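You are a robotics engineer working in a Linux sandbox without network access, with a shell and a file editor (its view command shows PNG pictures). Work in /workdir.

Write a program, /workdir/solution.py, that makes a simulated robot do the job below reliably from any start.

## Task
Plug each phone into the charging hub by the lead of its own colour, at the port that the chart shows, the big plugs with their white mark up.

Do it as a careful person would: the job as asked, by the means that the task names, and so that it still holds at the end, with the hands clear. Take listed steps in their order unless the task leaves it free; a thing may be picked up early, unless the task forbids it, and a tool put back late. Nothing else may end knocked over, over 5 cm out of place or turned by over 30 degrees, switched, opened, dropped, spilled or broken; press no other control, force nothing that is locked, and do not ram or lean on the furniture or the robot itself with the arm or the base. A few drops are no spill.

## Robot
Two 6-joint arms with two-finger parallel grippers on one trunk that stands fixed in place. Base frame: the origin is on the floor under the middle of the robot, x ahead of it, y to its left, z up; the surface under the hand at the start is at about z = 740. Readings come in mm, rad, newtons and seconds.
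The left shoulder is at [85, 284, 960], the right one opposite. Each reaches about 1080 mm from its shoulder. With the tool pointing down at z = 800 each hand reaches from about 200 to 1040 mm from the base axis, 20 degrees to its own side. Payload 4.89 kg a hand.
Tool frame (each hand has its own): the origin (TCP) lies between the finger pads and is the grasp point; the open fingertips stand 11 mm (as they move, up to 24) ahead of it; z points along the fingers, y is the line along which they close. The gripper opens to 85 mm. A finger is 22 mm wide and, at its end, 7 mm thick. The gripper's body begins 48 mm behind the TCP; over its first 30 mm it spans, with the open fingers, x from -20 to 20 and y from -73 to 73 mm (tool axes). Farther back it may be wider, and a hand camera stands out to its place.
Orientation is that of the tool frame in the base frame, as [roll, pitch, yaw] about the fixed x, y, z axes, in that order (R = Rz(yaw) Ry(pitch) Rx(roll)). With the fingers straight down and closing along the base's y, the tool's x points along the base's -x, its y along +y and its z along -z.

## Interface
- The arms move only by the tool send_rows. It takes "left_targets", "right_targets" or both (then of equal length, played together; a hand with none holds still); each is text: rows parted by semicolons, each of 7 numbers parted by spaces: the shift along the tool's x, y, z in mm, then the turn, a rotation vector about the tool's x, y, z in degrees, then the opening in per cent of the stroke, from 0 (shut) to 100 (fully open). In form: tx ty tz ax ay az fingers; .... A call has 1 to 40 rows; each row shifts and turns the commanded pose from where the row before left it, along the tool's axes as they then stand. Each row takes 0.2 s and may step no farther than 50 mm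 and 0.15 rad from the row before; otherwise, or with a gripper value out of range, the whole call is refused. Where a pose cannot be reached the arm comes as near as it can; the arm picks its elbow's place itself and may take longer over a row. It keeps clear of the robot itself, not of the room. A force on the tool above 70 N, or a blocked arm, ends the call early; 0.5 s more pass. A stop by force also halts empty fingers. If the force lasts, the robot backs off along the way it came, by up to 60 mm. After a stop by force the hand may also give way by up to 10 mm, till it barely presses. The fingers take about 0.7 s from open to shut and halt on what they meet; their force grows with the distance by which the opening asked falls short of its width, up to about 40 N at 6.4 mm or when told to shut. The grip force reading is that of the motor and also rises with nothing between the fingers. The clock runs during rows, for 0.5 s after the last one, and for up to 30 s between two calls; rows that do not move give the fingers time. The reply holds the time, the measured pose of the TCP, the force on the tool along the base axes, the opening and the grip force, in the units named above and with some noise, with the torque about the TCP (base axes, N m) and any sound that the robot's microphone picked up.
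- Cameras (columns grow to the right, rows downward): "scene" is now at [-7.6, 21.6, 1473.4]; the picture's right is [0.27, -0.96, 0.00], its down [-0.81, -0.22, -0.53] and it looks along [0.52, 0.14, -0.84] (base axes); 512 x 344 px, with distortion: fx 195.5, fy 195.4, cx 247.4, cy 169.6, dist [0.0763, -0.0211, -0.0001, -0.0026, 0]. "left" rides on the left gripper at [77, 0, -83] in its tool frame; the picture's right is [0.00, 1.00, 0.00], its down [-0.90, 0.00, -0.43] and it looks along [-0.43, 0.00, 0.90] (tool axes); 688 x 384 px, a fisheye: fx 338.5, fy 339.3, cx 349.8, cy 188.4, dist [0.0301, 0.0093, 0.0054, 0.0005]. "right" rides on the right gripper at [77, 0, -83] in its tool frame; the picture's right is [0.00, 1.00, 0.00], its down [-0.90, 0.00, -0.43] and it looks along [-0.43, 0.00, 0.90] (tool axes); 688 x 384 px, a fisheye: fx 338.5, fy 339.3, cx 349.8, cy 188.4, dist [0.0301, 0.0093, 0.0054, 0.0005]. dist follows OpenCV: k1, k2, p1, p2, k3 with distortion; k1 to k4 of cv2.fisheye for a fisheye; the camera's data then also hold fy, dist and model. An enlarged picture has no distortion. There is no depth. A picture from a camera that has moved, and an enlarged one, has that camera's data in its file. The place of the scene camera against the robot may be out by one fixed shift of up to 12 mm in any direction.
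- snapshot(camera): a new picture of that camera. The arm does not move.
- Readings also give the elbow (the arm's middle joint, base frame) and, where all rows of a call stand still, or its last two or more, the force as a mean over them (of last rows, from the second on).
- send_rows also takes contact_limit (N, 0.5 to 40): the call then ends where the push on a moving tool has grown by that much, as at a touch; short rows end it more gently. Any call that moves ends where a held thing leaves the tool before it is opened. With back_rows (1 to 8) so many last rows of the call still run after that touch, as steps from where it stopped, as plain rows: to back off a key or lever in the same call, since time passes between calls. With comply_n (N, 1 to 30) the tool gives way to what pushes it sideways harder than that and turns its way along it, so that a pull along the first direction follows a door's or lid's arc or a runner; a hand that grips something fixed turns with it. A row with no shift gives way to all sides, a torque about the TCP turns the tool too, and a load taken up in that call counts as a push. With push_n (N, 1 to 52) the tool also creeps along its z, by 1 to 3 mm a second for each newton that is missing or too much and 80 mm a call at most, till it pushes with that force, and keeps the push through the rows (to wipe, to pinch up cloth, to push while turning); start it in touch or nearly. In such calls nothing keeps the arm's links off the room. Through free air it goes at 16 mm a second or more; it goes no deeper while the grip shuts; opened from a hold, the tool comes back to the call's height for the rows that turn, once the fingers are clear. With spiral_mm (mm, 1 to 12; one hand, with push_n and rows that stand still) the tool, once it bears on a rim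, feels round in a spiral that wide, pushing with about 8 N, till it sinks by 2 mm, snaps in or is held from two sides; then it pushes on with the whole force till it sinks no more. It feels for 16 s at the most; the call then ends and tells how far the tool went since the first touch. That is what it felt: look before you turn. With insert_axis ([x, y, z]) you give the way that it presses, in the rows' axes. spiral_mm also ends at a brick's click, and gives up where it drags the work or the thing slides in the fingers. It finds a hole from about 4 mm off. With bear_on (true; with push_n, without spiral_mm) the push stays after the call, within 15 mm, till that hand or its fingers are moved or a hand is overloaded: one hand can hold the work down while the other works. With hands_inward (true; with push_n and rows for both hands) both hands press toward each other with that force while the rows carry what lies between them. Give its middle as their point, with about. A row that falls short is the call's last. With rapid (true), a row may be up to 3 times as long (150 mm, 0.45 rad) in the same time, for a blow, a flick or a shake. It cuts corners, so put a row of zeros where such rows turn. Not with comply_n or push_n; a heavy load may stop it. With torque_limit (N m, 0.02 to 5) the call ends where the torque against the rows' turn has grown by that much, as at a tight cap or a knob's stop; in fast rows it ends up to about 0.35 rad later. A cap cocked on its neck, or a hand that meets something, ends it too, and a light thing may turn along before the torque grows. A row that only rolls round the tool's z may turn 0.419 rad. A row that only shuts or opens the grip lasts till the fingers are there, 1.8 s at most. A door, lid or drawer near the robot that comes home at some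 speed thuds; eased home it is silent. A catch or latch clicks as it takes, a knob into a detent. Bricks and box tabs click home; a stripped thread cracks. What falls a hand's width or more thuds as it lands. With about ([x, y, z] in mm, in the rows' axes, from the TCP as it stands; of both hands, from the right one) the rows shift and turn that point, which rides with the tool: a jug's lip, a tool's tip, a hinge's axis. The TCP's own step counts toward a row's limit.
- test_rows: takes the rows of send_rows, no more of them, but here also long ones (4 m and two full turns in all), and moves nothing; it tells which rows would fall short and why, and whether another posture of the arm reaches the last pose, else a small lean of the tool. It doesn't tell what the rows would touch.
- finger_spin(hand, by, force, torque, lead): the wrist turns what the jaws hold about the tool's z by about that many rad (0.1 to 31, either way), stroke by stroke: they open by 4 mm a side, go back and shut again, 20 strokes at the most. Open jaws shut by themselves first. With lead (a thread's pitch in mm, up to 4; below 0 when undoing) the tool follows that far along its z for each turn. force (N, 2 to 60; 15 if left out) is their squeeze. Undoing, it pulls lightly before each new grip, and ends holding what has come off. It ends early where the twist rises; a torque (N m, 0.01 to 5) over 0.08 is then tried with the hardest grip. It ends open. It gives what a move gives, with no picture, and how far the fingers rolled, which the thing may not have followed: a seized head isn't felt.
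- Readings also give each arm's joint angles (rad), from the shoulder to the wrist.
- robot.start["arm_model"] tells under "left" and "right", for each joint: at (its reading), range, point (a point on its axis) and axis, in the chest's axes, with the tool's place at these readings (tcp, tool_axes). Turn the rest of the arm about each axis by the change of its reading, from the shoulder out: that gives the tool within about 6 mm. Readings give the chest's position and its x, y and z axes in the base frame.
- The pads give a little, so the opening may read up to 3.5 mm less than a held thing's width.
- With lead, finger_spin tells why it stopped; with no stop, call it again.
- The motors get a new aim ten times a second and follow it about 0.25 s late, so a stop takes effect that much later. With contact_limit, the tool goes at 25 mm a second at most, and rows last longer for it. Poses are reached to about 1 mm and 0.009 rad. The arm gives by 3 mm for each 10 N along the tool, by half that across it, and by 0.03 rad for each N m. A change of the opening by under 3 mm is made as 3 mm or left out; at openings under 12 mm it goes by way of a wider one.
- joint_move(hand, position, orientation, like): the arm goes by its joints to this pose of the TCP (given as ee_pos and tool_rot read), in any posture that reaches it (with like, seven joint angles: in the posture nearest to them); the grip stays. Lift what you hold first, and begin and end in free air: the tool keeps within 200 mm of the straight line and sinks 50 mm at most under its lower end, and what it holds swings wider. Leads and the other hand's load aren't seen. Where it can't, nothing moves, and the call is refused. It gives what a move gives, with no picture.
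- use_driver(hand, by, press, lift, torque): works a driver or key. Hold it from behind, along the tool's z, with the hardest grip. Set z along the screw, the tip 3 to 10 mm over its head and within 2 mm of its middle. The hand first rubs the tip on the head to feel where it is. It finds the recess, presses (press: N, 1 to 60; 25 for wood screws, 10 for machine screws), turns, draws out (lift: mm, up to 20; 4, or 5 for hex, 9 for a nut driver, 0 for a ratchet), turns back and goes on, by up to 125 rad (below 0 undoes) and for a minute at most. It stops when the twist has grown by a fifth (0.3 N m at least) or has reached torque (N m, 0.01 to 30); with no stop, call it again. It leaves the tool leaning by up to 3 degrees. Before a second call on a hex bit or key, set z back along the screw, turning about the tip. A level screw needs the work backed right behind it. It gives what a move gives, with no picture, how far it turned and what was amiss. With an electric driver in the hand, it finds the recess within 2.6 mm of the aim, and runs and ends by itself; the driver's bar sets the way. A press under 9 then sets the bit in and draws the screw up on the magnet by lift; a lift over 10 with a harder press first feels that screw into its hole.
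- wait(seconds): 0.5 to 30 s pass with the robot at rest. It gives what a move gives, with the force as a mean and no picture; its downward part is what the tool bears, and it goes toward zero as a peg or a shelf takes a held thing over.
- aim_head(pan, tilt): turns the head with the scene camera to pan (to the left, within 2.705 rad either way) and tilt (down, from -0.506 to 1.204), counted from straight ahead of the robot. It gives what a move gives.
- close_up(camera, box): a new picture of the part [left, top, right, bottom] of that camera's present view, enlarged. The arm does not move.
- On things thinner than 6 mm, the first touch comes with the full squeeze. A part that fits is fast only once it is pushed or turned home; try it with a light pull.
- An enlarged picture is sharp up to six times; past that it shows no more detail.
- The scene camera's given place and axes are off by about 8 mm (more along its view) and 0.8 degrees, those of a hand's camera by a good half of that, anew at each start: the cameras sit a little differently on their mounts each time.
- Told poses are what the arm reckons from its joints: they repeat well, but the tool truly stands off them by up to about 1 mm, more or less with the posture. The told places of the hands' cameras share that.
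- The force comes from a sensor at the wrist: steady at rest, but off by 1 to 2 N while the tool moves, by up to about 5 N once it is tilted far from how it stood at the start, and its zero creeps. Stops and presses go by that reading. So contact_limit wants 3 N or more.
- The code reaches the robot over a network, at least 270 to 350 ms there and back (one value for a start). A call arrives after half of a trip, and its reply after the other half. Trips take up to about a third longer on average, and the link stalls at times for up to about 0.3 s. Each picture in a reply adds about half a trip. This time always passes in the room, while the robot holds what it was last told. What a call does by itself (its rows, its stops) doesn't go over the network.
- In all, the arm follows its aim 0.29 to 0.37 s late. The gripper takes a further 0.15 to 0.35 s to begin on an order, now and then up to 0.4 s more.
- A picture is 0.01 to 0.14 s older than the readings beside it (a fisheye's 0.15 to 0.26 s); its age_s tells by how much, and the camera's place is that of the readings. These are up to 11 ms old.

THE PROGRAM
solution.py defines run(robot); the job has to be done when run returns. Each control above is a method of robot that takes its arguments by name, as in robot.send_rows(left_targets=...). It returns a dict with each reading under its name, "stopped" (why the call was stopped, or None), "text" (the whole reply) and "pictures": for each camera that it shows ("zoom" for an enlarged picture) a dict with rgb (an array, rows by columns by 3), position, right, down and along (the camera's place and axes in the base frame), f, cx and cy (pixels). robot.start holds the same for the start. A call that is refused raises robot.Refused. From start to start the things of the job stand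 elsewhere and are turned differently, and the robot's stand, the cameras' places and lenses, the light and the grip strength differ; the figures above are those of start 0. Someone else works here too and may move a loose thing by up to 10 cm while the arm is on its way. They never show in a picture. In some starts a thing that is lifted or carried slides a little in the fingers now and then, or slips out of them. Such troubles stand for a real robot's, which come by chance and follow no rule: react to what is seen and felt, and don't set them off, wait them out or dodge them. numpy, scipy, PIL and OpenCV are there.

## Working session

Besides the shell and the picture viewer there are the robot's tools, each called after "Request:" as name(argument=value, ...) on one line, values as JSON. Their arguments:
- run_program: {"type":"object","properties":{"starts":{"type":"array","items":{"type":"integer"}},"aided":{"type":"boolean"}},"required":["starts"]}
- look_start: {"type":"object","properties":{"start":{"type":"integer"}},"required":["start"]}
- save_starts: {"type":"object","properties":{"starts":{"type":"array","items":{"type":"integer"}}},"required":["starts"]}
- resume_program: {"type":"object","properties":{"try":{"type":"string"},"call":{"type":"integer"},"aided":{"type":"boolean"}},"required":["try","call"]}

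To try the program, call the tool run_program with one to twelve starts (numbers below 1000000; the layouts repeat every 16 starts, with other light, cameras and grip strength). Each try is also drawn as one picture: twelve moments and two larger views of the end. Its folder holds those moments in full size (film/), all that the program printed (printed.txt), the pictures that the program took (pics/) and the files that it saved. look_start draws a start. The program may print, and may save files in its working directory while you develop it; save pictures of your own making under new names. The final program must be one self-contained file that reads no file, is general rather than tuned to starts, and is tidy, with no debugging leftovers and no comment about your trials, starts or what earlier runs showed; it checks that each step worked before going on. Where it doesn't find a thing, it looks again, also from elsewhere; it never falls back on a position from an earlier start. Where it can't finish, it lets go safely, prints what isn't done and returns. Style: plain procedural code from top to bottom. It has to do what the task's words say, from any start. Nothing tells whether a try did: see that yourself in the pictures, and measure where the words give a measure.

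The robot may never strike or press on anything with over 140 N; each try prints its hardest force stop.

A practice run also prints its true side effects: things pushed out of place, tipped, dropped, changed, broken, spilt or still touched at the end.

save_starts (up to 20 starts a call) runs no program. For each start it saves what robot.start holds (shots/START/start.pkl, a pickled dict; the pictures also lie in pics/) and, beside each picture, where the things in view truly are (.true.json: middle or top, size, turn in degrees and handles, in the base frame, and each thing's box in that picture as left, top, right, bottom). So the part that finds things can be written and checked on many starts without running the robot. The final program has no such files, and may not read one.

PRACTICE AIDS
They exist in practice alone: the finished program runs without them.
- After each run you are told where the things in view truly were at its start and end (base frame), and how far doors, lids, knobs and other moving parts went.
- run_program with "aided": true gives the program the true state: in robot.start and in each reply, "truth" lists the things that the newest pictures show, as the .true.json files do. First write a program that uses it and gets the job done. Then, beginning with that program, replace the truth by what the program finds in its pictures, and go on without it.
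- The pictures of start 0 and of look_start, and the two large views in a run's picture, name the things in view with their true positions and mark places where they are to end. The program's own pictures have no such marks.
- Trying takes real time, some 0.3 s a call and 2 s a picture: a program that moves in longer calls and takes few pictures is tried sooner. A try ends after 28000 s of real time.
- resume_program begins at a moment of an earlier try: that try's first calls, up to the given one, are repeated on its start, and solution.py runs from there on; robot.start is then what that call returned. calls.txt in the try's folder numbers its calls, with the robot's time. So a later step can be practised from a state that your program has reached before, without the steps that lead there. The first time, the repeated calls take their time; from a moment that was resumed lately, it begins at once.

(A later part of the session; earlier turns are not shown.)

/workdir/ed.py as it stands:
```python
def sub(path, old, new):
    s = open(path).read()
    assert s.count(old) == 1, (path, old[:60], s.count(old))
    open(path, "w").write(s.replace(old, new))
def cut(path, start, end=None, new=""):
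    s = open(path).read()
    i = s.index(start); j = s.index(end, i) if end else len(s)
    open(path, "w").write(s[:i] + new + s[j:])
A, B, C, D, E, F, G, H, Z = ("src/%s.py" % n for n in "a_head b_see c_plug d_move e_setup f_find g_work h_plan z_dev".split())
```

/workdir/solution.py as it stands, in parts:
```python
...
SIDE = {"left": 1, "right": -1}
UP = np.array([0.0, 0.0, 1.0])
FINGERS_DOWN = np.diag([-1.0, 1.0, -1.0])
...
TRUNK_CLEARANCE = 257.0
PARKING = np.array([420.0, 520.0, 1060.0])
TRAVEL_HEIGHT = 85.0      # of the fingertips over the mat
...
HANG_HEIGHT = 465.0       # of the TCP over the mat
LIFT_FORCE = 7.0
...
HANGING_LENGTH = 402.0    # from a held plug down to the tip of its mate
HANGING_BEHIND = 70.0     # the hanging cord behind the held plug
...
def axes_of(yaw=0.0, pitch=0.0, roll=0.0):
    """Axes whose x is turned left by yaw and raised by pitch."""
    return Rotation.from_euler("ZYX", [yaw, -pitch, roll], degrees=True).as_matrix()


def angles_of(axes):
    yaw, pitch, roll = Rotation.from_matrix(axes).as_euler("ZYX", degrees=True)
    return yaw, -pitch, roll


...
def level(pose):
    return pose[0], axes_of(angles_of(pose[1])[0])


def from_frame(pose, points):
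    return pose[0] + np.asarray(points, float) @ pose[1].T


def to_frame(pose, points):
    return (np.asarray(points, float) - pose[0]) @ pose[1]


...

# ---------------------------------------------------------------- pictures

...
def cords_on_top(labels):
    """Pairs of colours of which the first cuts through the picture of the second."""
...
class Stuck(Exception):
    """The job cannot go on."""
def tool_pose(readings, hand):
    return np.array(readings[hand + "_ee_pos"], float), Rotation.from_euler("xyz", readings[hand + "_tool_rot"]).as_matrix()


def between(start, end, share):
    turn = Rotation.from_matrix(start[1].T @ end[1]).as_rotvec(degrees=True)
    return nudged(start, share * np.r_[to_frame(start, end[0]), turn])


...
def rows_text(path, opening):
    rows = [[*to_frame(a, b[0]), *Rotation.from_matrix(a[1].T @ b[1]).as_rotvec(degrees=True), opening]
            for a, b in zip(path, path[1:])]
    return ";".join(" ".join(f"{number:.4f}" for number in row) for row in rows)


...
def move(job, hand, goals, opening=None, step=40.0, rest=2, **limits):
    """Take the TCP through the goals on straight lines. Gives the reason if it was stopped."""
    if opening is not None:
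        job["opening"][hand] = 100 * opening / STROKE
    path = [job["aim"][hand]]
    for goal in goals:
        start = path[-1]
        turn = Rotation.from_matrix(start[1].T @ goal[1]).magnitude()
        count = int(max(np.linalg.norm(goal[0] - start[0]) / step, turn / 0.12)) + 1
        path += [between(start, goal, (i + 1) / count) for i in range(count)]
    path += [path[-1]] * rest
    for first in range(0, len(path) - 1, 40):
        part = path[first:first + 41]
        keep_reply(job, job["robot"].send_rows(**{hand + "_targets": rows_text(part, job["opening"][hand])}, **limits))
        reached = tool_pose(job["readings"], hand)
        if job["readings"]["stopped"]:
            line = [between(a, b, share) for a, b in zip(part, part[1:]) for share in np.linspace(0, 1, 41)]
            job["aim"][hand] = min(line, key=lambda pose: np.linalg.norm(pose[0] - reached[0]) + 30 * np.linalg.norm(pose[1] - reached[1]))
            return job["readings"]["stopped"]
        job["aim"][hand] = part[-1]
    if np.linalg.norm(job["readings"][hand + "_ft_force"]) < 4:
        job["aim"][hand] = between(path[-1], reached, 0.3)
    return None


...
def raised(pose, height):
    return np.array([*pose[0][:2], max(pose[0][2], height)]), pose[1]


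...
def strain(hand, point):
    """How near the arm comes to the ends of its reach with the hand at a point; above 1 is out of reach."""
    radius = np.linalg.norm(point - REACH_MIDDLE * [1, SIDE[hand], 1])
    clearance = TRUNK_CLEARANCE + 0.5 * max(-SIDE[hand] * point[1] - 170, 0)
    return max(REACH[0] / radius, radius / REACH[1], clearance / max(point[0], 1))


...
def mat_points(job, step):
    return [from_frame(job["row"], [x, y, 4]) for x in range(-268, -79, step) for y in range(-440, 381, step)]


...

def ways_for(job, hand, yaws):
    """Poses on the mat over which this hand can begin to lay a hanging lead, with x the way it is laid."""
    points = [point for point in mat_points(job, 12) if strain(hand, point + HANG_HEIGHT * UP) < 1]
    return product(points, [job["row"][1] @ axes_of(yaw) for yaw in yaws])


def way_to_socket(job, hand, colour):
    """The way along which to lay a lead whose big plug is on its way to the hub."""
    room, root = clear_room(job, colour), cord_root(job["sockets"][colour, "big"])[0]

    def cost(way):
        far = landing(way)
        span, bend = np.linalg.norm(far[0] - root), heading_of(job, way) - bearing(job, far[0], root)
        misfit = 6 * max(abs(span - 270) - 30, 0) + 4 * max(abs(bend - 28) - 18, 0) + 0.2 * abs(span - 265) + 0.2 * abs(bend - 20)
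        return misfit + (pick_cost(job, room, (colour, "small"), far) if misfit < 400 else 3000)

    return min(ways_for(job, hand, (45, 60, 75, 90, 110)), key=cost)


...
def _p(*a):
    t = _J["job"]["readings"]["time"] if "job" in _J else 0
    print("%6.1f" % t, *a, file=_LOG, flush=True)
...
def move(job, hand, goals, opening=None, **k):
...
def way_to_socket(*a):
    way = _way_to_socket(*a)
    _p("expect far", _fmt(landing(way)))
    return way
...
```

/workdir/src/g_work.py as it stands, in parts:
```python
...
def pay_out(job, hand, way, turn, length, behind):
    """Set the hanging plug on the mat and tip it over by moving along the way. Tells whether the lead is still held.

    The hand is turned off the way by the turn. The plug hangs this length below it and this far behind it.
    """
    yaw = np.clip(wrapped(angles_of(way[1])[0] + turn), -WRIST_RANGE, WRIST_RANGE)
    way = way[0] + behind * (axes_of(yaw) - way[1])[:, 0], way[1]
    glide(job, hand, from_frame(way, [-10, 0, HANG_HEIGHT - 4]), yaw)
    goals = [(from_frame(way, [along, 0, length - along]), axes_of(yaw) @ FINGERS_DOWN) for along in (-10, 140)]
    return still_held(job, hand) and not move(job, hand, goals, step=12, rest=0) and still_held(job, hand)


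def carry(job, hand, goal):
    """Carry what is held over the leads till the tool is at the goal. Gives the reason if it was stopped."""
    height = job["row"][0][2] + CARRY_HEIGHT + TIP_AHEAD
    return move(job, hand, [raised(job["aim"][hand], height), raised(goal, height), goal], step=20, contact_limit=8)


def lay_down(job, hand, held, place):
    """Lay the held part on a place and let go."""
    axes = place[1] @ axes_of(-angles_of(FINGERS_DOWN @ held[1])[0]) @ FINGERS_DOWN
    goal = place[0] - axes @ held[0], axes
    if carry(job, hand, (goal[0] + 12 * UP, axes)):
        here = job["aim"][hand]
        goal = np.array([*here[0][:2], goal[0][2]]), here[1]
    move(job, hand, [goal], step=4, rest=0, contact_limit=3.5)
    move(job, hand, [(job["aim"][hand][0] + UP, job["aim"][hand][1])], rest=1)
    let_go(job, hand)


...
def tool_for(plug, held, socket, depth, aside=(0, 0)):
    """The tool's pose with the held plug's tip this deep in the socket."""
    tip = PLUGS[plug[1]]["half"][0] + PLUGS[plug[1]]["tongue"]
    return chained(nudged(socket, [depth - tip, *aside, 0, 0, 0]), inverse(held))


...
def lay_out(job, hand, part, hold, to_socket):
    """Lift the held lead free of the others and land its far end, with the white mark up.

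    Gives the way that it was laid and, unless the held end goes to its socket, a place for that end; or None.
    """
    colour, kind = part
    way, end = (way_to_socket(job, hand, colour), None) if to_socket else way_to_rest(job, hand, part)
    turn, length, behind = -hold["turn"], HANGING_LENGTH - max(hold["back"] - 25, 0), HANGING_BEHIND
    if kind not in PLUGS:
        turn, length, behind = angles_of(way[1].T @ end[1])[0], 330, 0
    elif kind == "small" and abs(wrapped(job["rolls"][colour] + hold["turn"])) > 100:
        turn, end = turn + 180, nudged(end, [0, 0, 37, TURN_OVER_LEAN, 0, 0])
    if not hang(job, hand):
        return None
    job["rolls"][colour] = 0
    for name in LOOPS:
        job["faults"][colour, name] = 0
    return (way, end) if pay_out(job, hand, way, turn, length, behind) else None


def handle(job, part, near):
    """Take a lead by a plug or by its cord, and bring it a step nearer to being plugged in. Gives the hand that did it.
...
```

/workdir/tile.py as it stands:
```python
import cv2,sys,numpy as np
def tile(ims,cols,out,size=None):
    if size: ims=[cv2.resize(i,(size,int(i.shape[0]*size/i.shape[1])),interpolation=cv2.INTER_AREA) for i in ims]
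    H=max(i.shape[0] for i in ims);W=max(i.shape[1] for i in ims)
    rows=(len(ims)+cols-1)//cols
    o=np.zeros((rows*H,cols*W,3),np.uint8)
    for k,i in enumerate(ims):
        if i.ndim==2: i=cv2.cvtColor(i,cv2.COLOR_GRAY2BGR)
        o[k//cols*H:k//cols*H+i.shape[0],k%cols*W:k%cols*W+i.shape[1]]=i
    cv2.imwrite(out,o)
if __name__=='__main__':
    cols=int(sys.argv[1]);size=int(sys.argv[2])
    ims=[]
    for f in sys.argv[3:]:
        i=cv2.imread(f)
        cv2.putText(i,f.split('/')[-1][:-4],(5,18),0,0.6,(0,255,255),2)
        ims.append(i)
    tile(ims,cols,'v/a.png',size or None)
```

View /workdir/v/b.png

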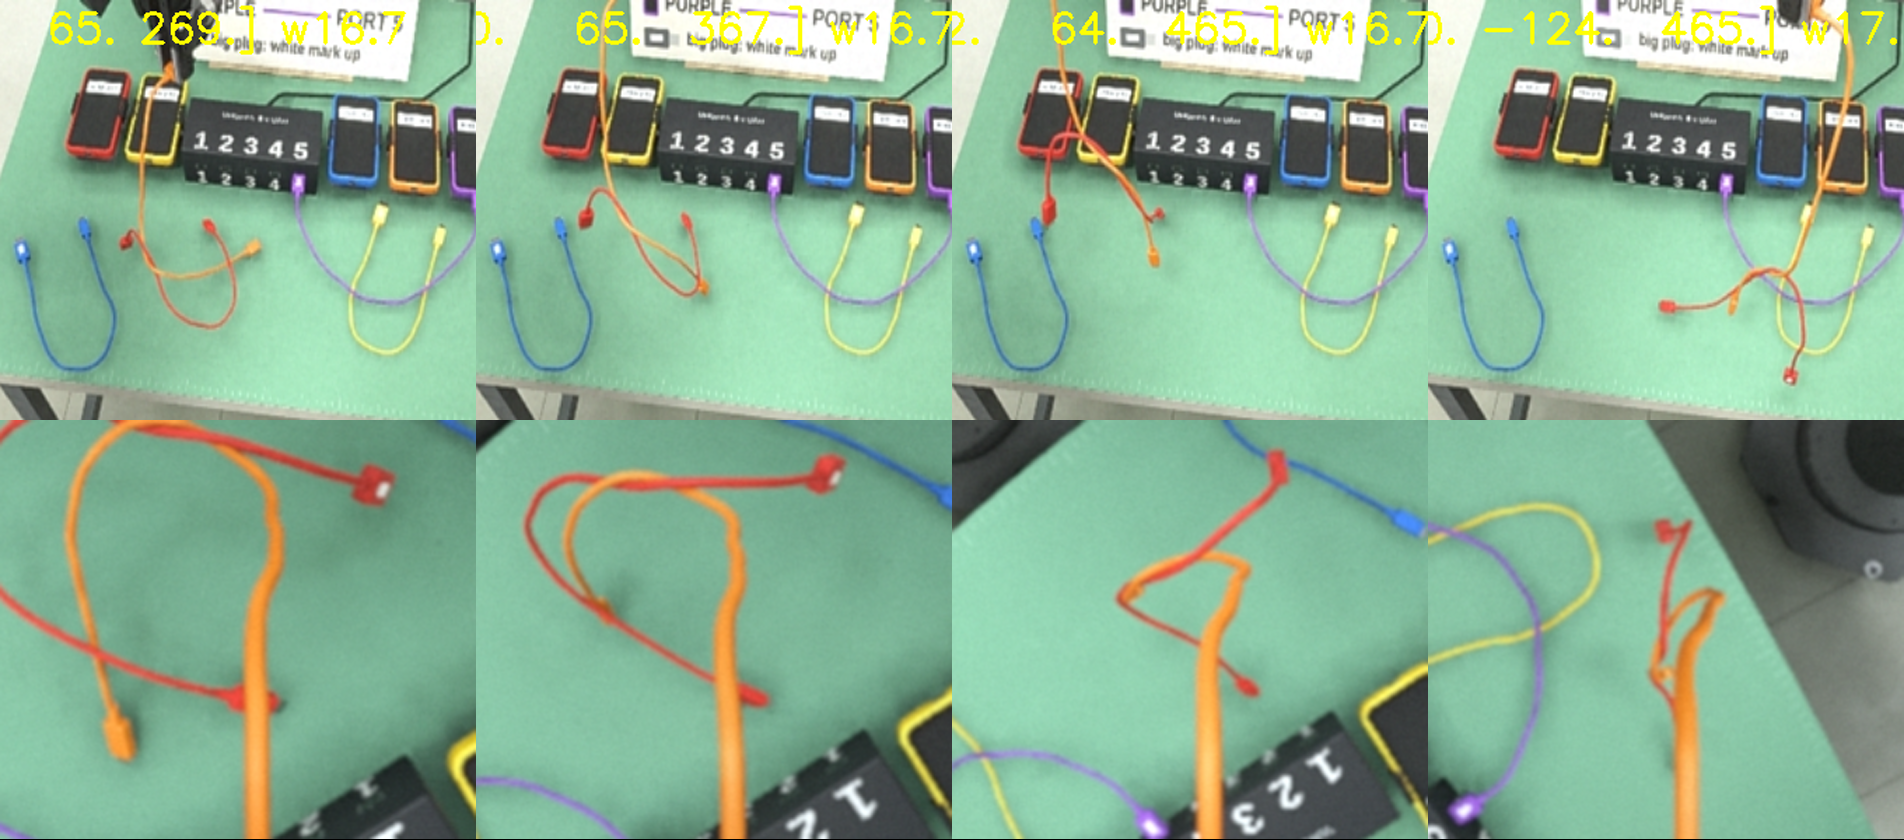

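View /workdir/v/a.png

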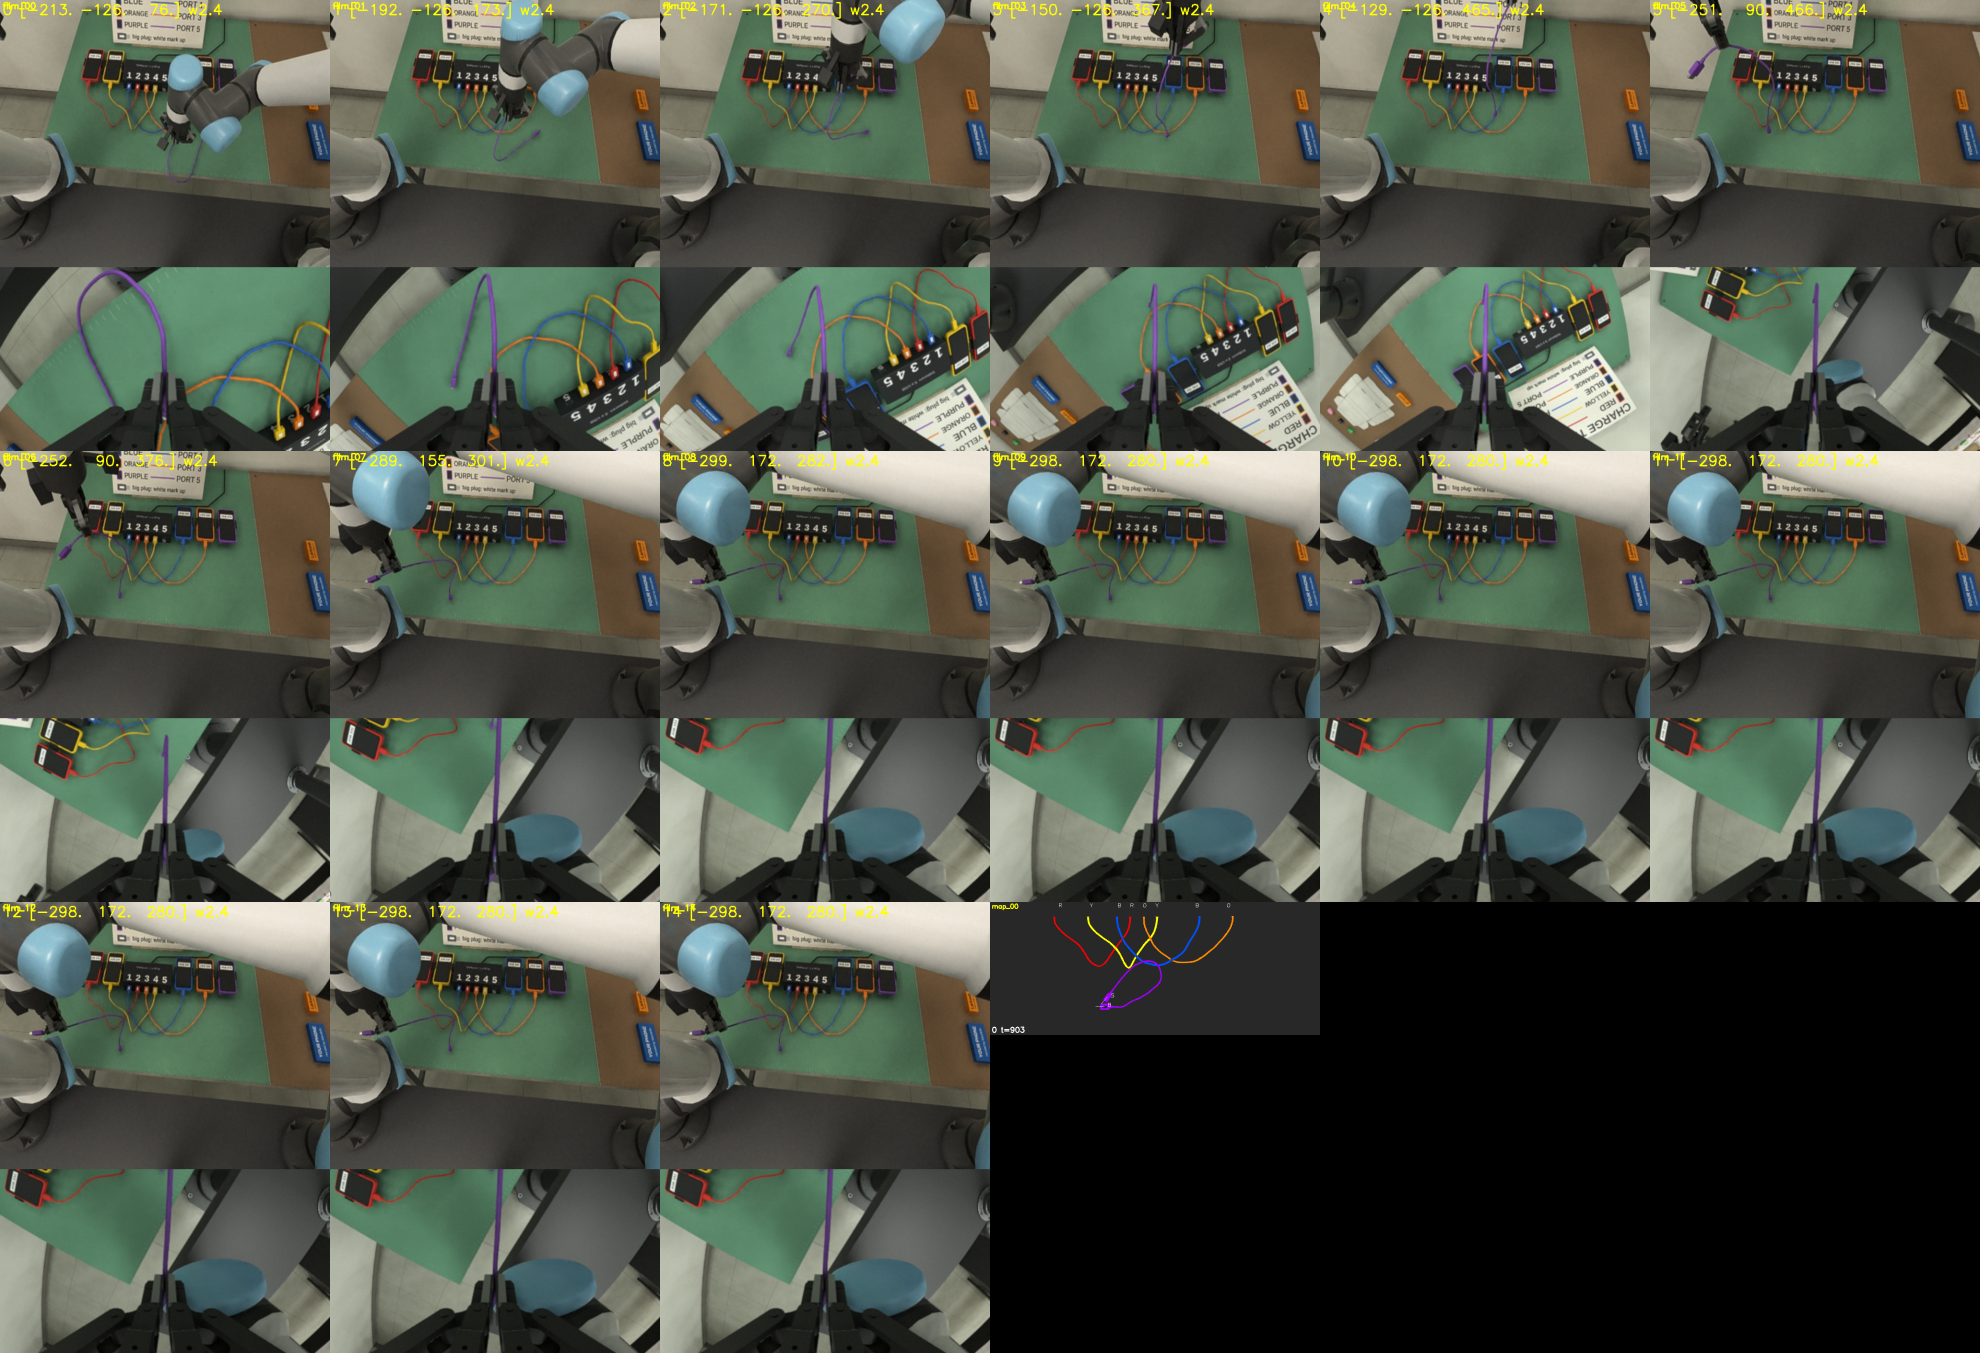

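```bash
cd /workdir && cat > x7.py <<'EOF'

_keep = keep_reply
def keep_reply(job, reply):
    _keep(job, reply)
    _p("TEXT", [l for l in reply["text"].splitlines() if not l.startswith(("left", "right", "chest", "time", "head p"))], reply["stopped"])
def film(job, hand):
    _p("at", to_frame(job["row"], tool_pose(job["readings"], hand)[0]), "aim", to_frame(job["row"], job["aim"][hand][0]), np.array(job["readings"][hand + "_joint angles"]), np.array(job["readings"][hand + "_elbow"]))
_po = pay_out
def pay_out(job, hand, way, turn, length, behind):
    yaw = angles_of(way[1])[0] + turn
    path = [job["aim"][hand]] + [(from_frame(way, p), axes_of(yaw) @ FINGERS_DOWN) for p in ([-10, 0, 461], [-10, 0, 400], [60, 0, 330], [140, 0, 260])]
    _p(job["robot"].test_rows(right_targets=rows_text(path, 0))["text"])
    return _po(job, hand, way, turn, length, behind)
EOF
cat src/[a-z]_*.py x6.py x7.py > solution.py; python3 tile.py 4 480 runs/022_start90/map_0[0-7].png
```

```text
(no output)
```

Request:
resume_program(try="022_start43", call=344)

```text
start 43: the program ran to its end; ended at 897 s after 50 calls; force stops 0; side effects: none; picture: runs/031_start43/film.png
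truly, at the start (base frame, mm): red lead middle [279.0, 133.0, 742.0]; big red plug middle [398.0, 150.0, 744.0], turned -104.0 degrees; small red plug middle [376.0, 63.0, 744.0], turned -104.0 degrees; yellow lead middle [376.0, -228.0, 742.0]; big yellow plug middle [480.0, -169.0, 744.0], turned -83.0 degrees; small yellow plug middle [491.0, -258.0, 744.0], turned -83.0 degrees; blue lead middle [304.0, 315.0, 742.0]; big blue plug middle [392.0, 395.0, 744.0], turned -70.0 degrees; small blue plug middle [423.0, 311.0, 744.0], turned -70.0 degrees; orange lead middle [367.0, -28.0, 742.0]; big orange plug middle [482.0, 4.0, 744.0], turned -96.0 degrees; small orange plug middle [472.0, -85.0, 744.0], turned -96.0 degrees; purple lead middle [292.0, -61.0, 743.0]; big purple plug middle [411.0, -57.0, 744.0], turned -110.0 degrees; small purple plug middle [380.0, -141.0, 744.0], turned -110.0 degrees
truly, at the end (base frame, mm): red lead middle [425.0, 231.0, 769.0]; big red plug middle [517.0, 136.0, 772.0], turned -90.0 degrees; small red plug middle [517.0, 340.0, 772.0], turned -89.0 degrees; yellow lead middle [424.0, 150.0, 769.0]; big yellow plug middle [517.0, 64.0, 772.0], turned -91.0 degrees; small yellow plug middle [517.0, 250.0, 772.0], turned -89.0 degrees; blue lead middle [419.0, 63.0, 756.0]; big blue plug middle [517.0, 172.0, 772.0], turned -90.0 degrees; small blue plug middle [517.0, -50.0, 773.0], turned -90.0 degrees; orange lead middle [422.0, -18.0, 756.0]; big orange plug middle [517.0, 100.0, 772.0], turned -89.0 degrees; small orange plug middle [517.0, -140.0, 772.0], turned -91.0 degrees; purple lead middle [306.0, 121.0, 744.0]; big purple plug middle [254.0, 225.0, 745.0], turned -11.0 degrees; small purple plug middle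 [271.0, 199.0, 745.0], turned 60.0 degrees; boxed phone middle [385.0, -567.0, 748.0], turned 0.0 degrees
time 896.9 seated 8 tries {}
```

```bash
cd /workdir && r=$(ls -d runs/* | tail -1); sed -n '/hang (right)/,$p' $r/dev.txt | grep -v " pic \|survey" | cut -c1-420 | head -40
```

```text
 844.0    hang (right) -> True
 844.0 right hand would fall short: row 4 (row 4: the arm would meet the other arm; short by 55.0 mm and 0.0 rad; no clear posture reaches the last pose from here)
 853.1 TEXT [] None
 853.1 at [-251.4   90.3  464.7] aim [-251.1   91.   464.9] [ 1.   0.4  0.   1.   1.3  1.6 -1.1] [ 134. -286. 1356.]
 855.7 TEXT [] None
 855.7 at [-251.3   90.8  376.2] aim [-251.1   91.2  376.1] [ 1.   0.3  0.   1.2  1.6  1.6 -1.1] [ 129.  -295.  1360.1]
 858.5 TEXT [] None
 858.5 at [-288.7  155.5  301.5] aim [-288.6  156.   301.2] [ 1.1  0.5  0.   1.2  1.7  1.6 -1. ] [ 139.9 -240.  1336.9]
 860.0 TEXT [] None
 860.0 at [-298.6  173.1  281.6] aim [-317.8  206.8  242.7] [ 1.1  0.5  0.   1.2  1.7  1.6 -1. ] [ 143.  -222.9 1328. ]
 860.0    pay_out (right) -> True
 860.0 >> lay_down (right <[-64.6   0.7  21. ] [ 1.5 -0.2  0.5]> <[-135.8  261.8    4. ] [ 4.9 -0.   0. ]>)
 861.2 TEXT [] None
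 862.4 TEXT [] None
 862.4 at [-296.4  174.2  277.7] aim [-268.2  211.1  201.7] [ 1.1  0.5  0.   1.2  1.7  1.6 -0.9] [ 144.  -222.2 1326. ]
 863.5 TEXT [] None
 863.5 at [-296.5  174.1  277.9] aim [-229.1  232.2  142. ] [ 1.1  0.5  0.   1.2  1.7  1.6 -0.9] [ 144.  -222.2 1326. ]
 864.7 TEXT [] None
 864.7 at [-296.5  174.1  277.9] aim [-239.2  223.5  146. ] [ 1.1  0.5  0.   1.2  1.7  1.6 -0.9] [ 144.  -222.2 1326. ]
 865.9 TEXT [] None
 865.9 at [-296.5  174.1  277.8] aim [-229.1  232.2  109.2] [ 1.1  0.5  0.   1.2  1.7  1.6 -0.9] [ 144.  -222.2 1326. ]
 867.3 TEXT [] None
 867.3    carry (right) -> None
 868.4 TEXT [] None
 868.4 at [-296.5  174.1  277.9] aim [-246.3  217.4  148. ] [ 1.1  0.5  0.   1.2  1.7  1.6 -0.9] [ 144.  -222.2 1326. ]
 869.6 TEXT [] None
 869.6 at [-296.5  174.1  277.9] aim [-229.1  232.2  100.9] [ 1.1  0.5  0.   1.2  1.7  1.6 -0.9] [ 144.  -222.2 1326. ]
 870.8 TEXT [] None
 871.9 TEXT [] None
 878.1 TEXT [] None
 880.7 TEXT ['heard: thud'] None
 880.7        heard ['heard: thud']
 882.4 TEXT [] None
 883.6 TEXT [] None
 883.6    lay_down (right) -> None
 883.6    handle ((purple big)) -> right
 889.6 TEXT [] None
 896.9 TEXT [] None
```

View /workdir/v/a.png

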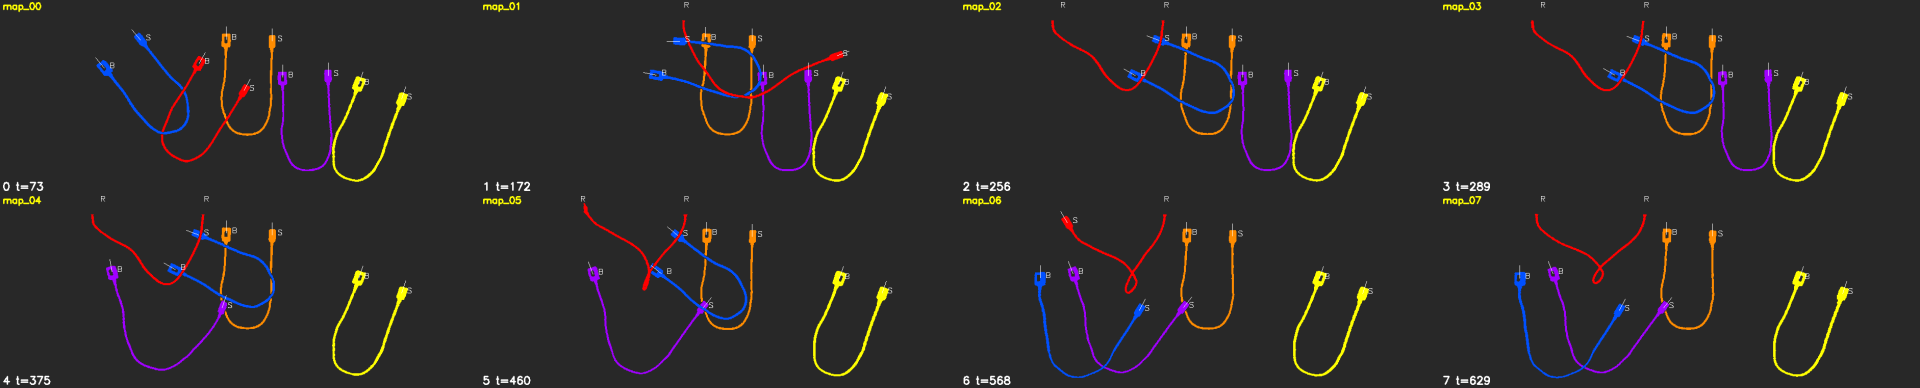

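```bash
cd /workdir && cat > e1.py <<'EOF'
from ed import *
sub(D, '''        job["aim"][hand] = part[-1]
    if np.linalg.norm(job["readings"][hand + "_ft_force"]) < 4:
        job["aim"][hand] = between(path[-1], reached, 0.3)
    return None
''', '''        if np.linalg.norm(reached[0] - part[-1][0]) > 12 and np.linalg.norm(job["readings"][hand + "_ft_force"]) < 8:
            job["aim"][hand] = reached
            return OUT_OF_REACH
        job["aim"][hand] = part[-1]
    if np.linalg.norm(job["readings"][hand + "_ft_force"]) < 4:
        job["aim"][hand] = between(path[-1], reached, 0.3)
    return None
''')
sub(A, '''PARKING =''', '''OUT_OF_REACH = "out of reach"
PARKING =''')
cut(F, "def ways_for(", "def way_to_socket(", '''def ways_for(job, hand, yaws):
    """Poses on the mat over which this hand can begin to lay a hanging lead, with x the way it is laid."""
    for way in product(mat_points(job, 12), [job["row"][1] @ axes_of(yaw) for yaw in yaws]):
        start, end = from_frame(way, [[0, 0, HANG_HEIGHT], [PAY_OUT, 0, HANGING_LENGTH - PAY_OUT]])
        if max(strain(hand, start), strain(hand, end)) < 1 and to_frame(job["row"], end)[0] > -290:
            yield way


''')
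sub(A, '''HANGING_BEHIND''', '''PAY_OUT = 140.0           # laid straight, before the hand turns toward its goal
HANGING_BEHIND''')
sub(G, "for along in (-10, 140)]", "for along in (-10, PAY_OUT)]")
cut(G, '''    """Lay the held part on a place and let go."""''', '''    move(job, hand, [(job["aim"][hand][0] + UP''', '''    """Lay the held part on a place, or as near to it as the hand gets, and let go."""
    axes = place[1] @ axes_of(-angles_of(FINGERS_DOWN @ held[1])[0]) @ FINGERS_DOWN
    easy = from_frame(job["row"], [-130, 60 * SIDE[hand], 4])
    for share in (0, 0.3, 0.6, 1):
        goal = place[0] + share * (easy - place[0]) - axes @ held[0], axes
        stop = carry(job, hand, (goal[0] + 12 * UP, axes))
        if stop != OUT_OF_REACH:
            break
    if stop:
        here = job["aim"][hand]
        goal = np.array([*here[0][:2], goal[0][2]]), here[1]
    move(job, hand, [goal], step=4, rest=0, contact_limit=3.5)
''')
EOF
python3 e1.py; sed -n '/^def hang/,/^def carry/p' src/g_work.py; cat > x8.py <<'EOF'

# ================= experiment: separating woven leads
import os as _os
START = int(_os.getcwd().split("start")[-1])
VARIANT = ("drag", "pitch", "bounce", "drag")[START // 16 % 4]
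WHICH = START // 64 % 2
def hang(job, hand):
    start = job["aim"][hand]
    flat = level((start[0], start[1] @ FINGERS_DOWN))[1]
    axes = flat @ FINGERS_DOWN
    x, y, _ = to_frame(job["row"], start[0])
    stop = move(job, hand, [raised(start, start[0][2] + 50)], step=20, contact_limit=LIFT_FORCE)
    if VARIANT == "drag":
        side = 1 if START // 16 % 4 == 0 else -1
        y = float(np.clip(y + side * 330, -330, 400))
        yaw = 70 * side
        axes = axes_of(yaw) @ FINGERS_DOWN
        _p("drag", move(job, hand, [(from_frame(job["row"], [-70, y, 85]), axes)], step=20, contact_limit=LIFT_FORCE))
        y -= side * 100
    top = from_frame(job["row"], [-130, y, HANG_HEIGHT])
    if VARIANT == "pitch":
        tilted = flat @ axes_of(pitch=55) @ FINGERS_DOWN
        _p("pitch", move(job, hand, [(start[0] + 130 * UP, tilted), (top, tilted)], step=20, contact_limit=LIFT_FORCE))
    stop = move(job, hand, [(top, axes)], step=20, contact_limit=LIFT_FORCE)
    if VARIANT == "bounce":
        move(job, hand, [(top + UP * dz, axes) for dz in (45, 0) * 6], step=49, rest=8)
    pic(job, "top")
    _p("HANG", VARIANT, stop)
    return True
def pic(job, name):
    r = job["robot"].close_up(camera="scene", box=[126, 20, 386, 230])["pictures"]["zoom"]["rgb"][..., ::-1].copy()
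    cv2.putText(r, "%d %s" % (START, VARIANT), (5, r.shape[0] - 20), 0, 1.2, (0, 255, 255), 2)
    cv2.imwrite("film_%s.png" % name, r)
def plug_in(job, hand, plug, held, socket):
    carry(job, hand, tool_for(plug, held, socket, -14))
    pic(job, "z")
    raise Stuck("enough")
def plug_all(job):
    survey(job, "right")
    job["robot"].aim_head(pan=0.15, tilt=1.0)
    _p("on top", cords_on_top(job["map"][2]))
    part = {0: ("orange", "red"), 10: ("red", "blue")}[START % 16][WHICH], "big"
    handle(job, part, job["loose"][part])
def survey(job, hand, _s=survey):
    if "map" not in job:
        _s(job, hand)
EOF
cat src/[a-z]_*.py x8.py > solution.py; python3 -m py_compile solution.py
```

```text
def hang(job, hand):
    """Lift the held lead till it hangs free of the others. Tells whether it does."""
    start = job["aim"][hand]
    axes = level((start[0], start[1] @ FINGERS_DOWN))[1] @ FINGERS_DOWN
    for x, aside in ((-130, 0), (-210, 0), (-130, 90), (-130, -90)):
        wish = np.clip(to_frame(job["row"], start[0])[1] + aside, -360, 280)
        tops = [from_frame(job["row"], [x, wish + SIDE[hand] * nearer, HANG_HEIGHT]) for nearer in range(0, 400, 20)]
        top = min(tops, key=lambda point: max(strain(hand, point), 1))
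        here = job["aim"][hand]
        stop = move(job, hand, [raised(here, start[0][2] + 50), (top, axes)], step=20, contact_limit=LIFT_FORCE)
        if not stop or not still_held(job, hand):
            return still_held(job, hand)
        move(job, hand, [raised((job["aim"][hand][0] - 50 * UP, job["aim"][hand][1]), start[0][2] + 50)], step=10)
    return False


def pay_out(job, hand, way, turn, length, behind):
    """Set the hanging plug on the mat and tip it over by moving along the way. Tells whether the lead is still held.

    The hand is turned off the way by the turn. The plug hangs this length below it and this far behind it.
    """
    yaw = np.clip(wrapped(angles_of(way[1])[0] + turn), -WRIST_RANGE, WRIST_RANGE)
    way = way[0] + behind * (axes_of(yaw) - way[1])[:, 0], way[1]
    glide(job, hand, from_frame(way, [-10, 0, HANG_HEIGHT - 4]), yaw)
    goals = [(from_frame(way, [along, 0, length - along]), axes_of(yaw) @ FINGERS_DOWN) for along in (-10, PAY_OUT)]
    return still_held(job, hand) and not move(job, hand, goals, step=12, rest=0) and still_held(job, hand)


def carry(job, hand, goal):
```

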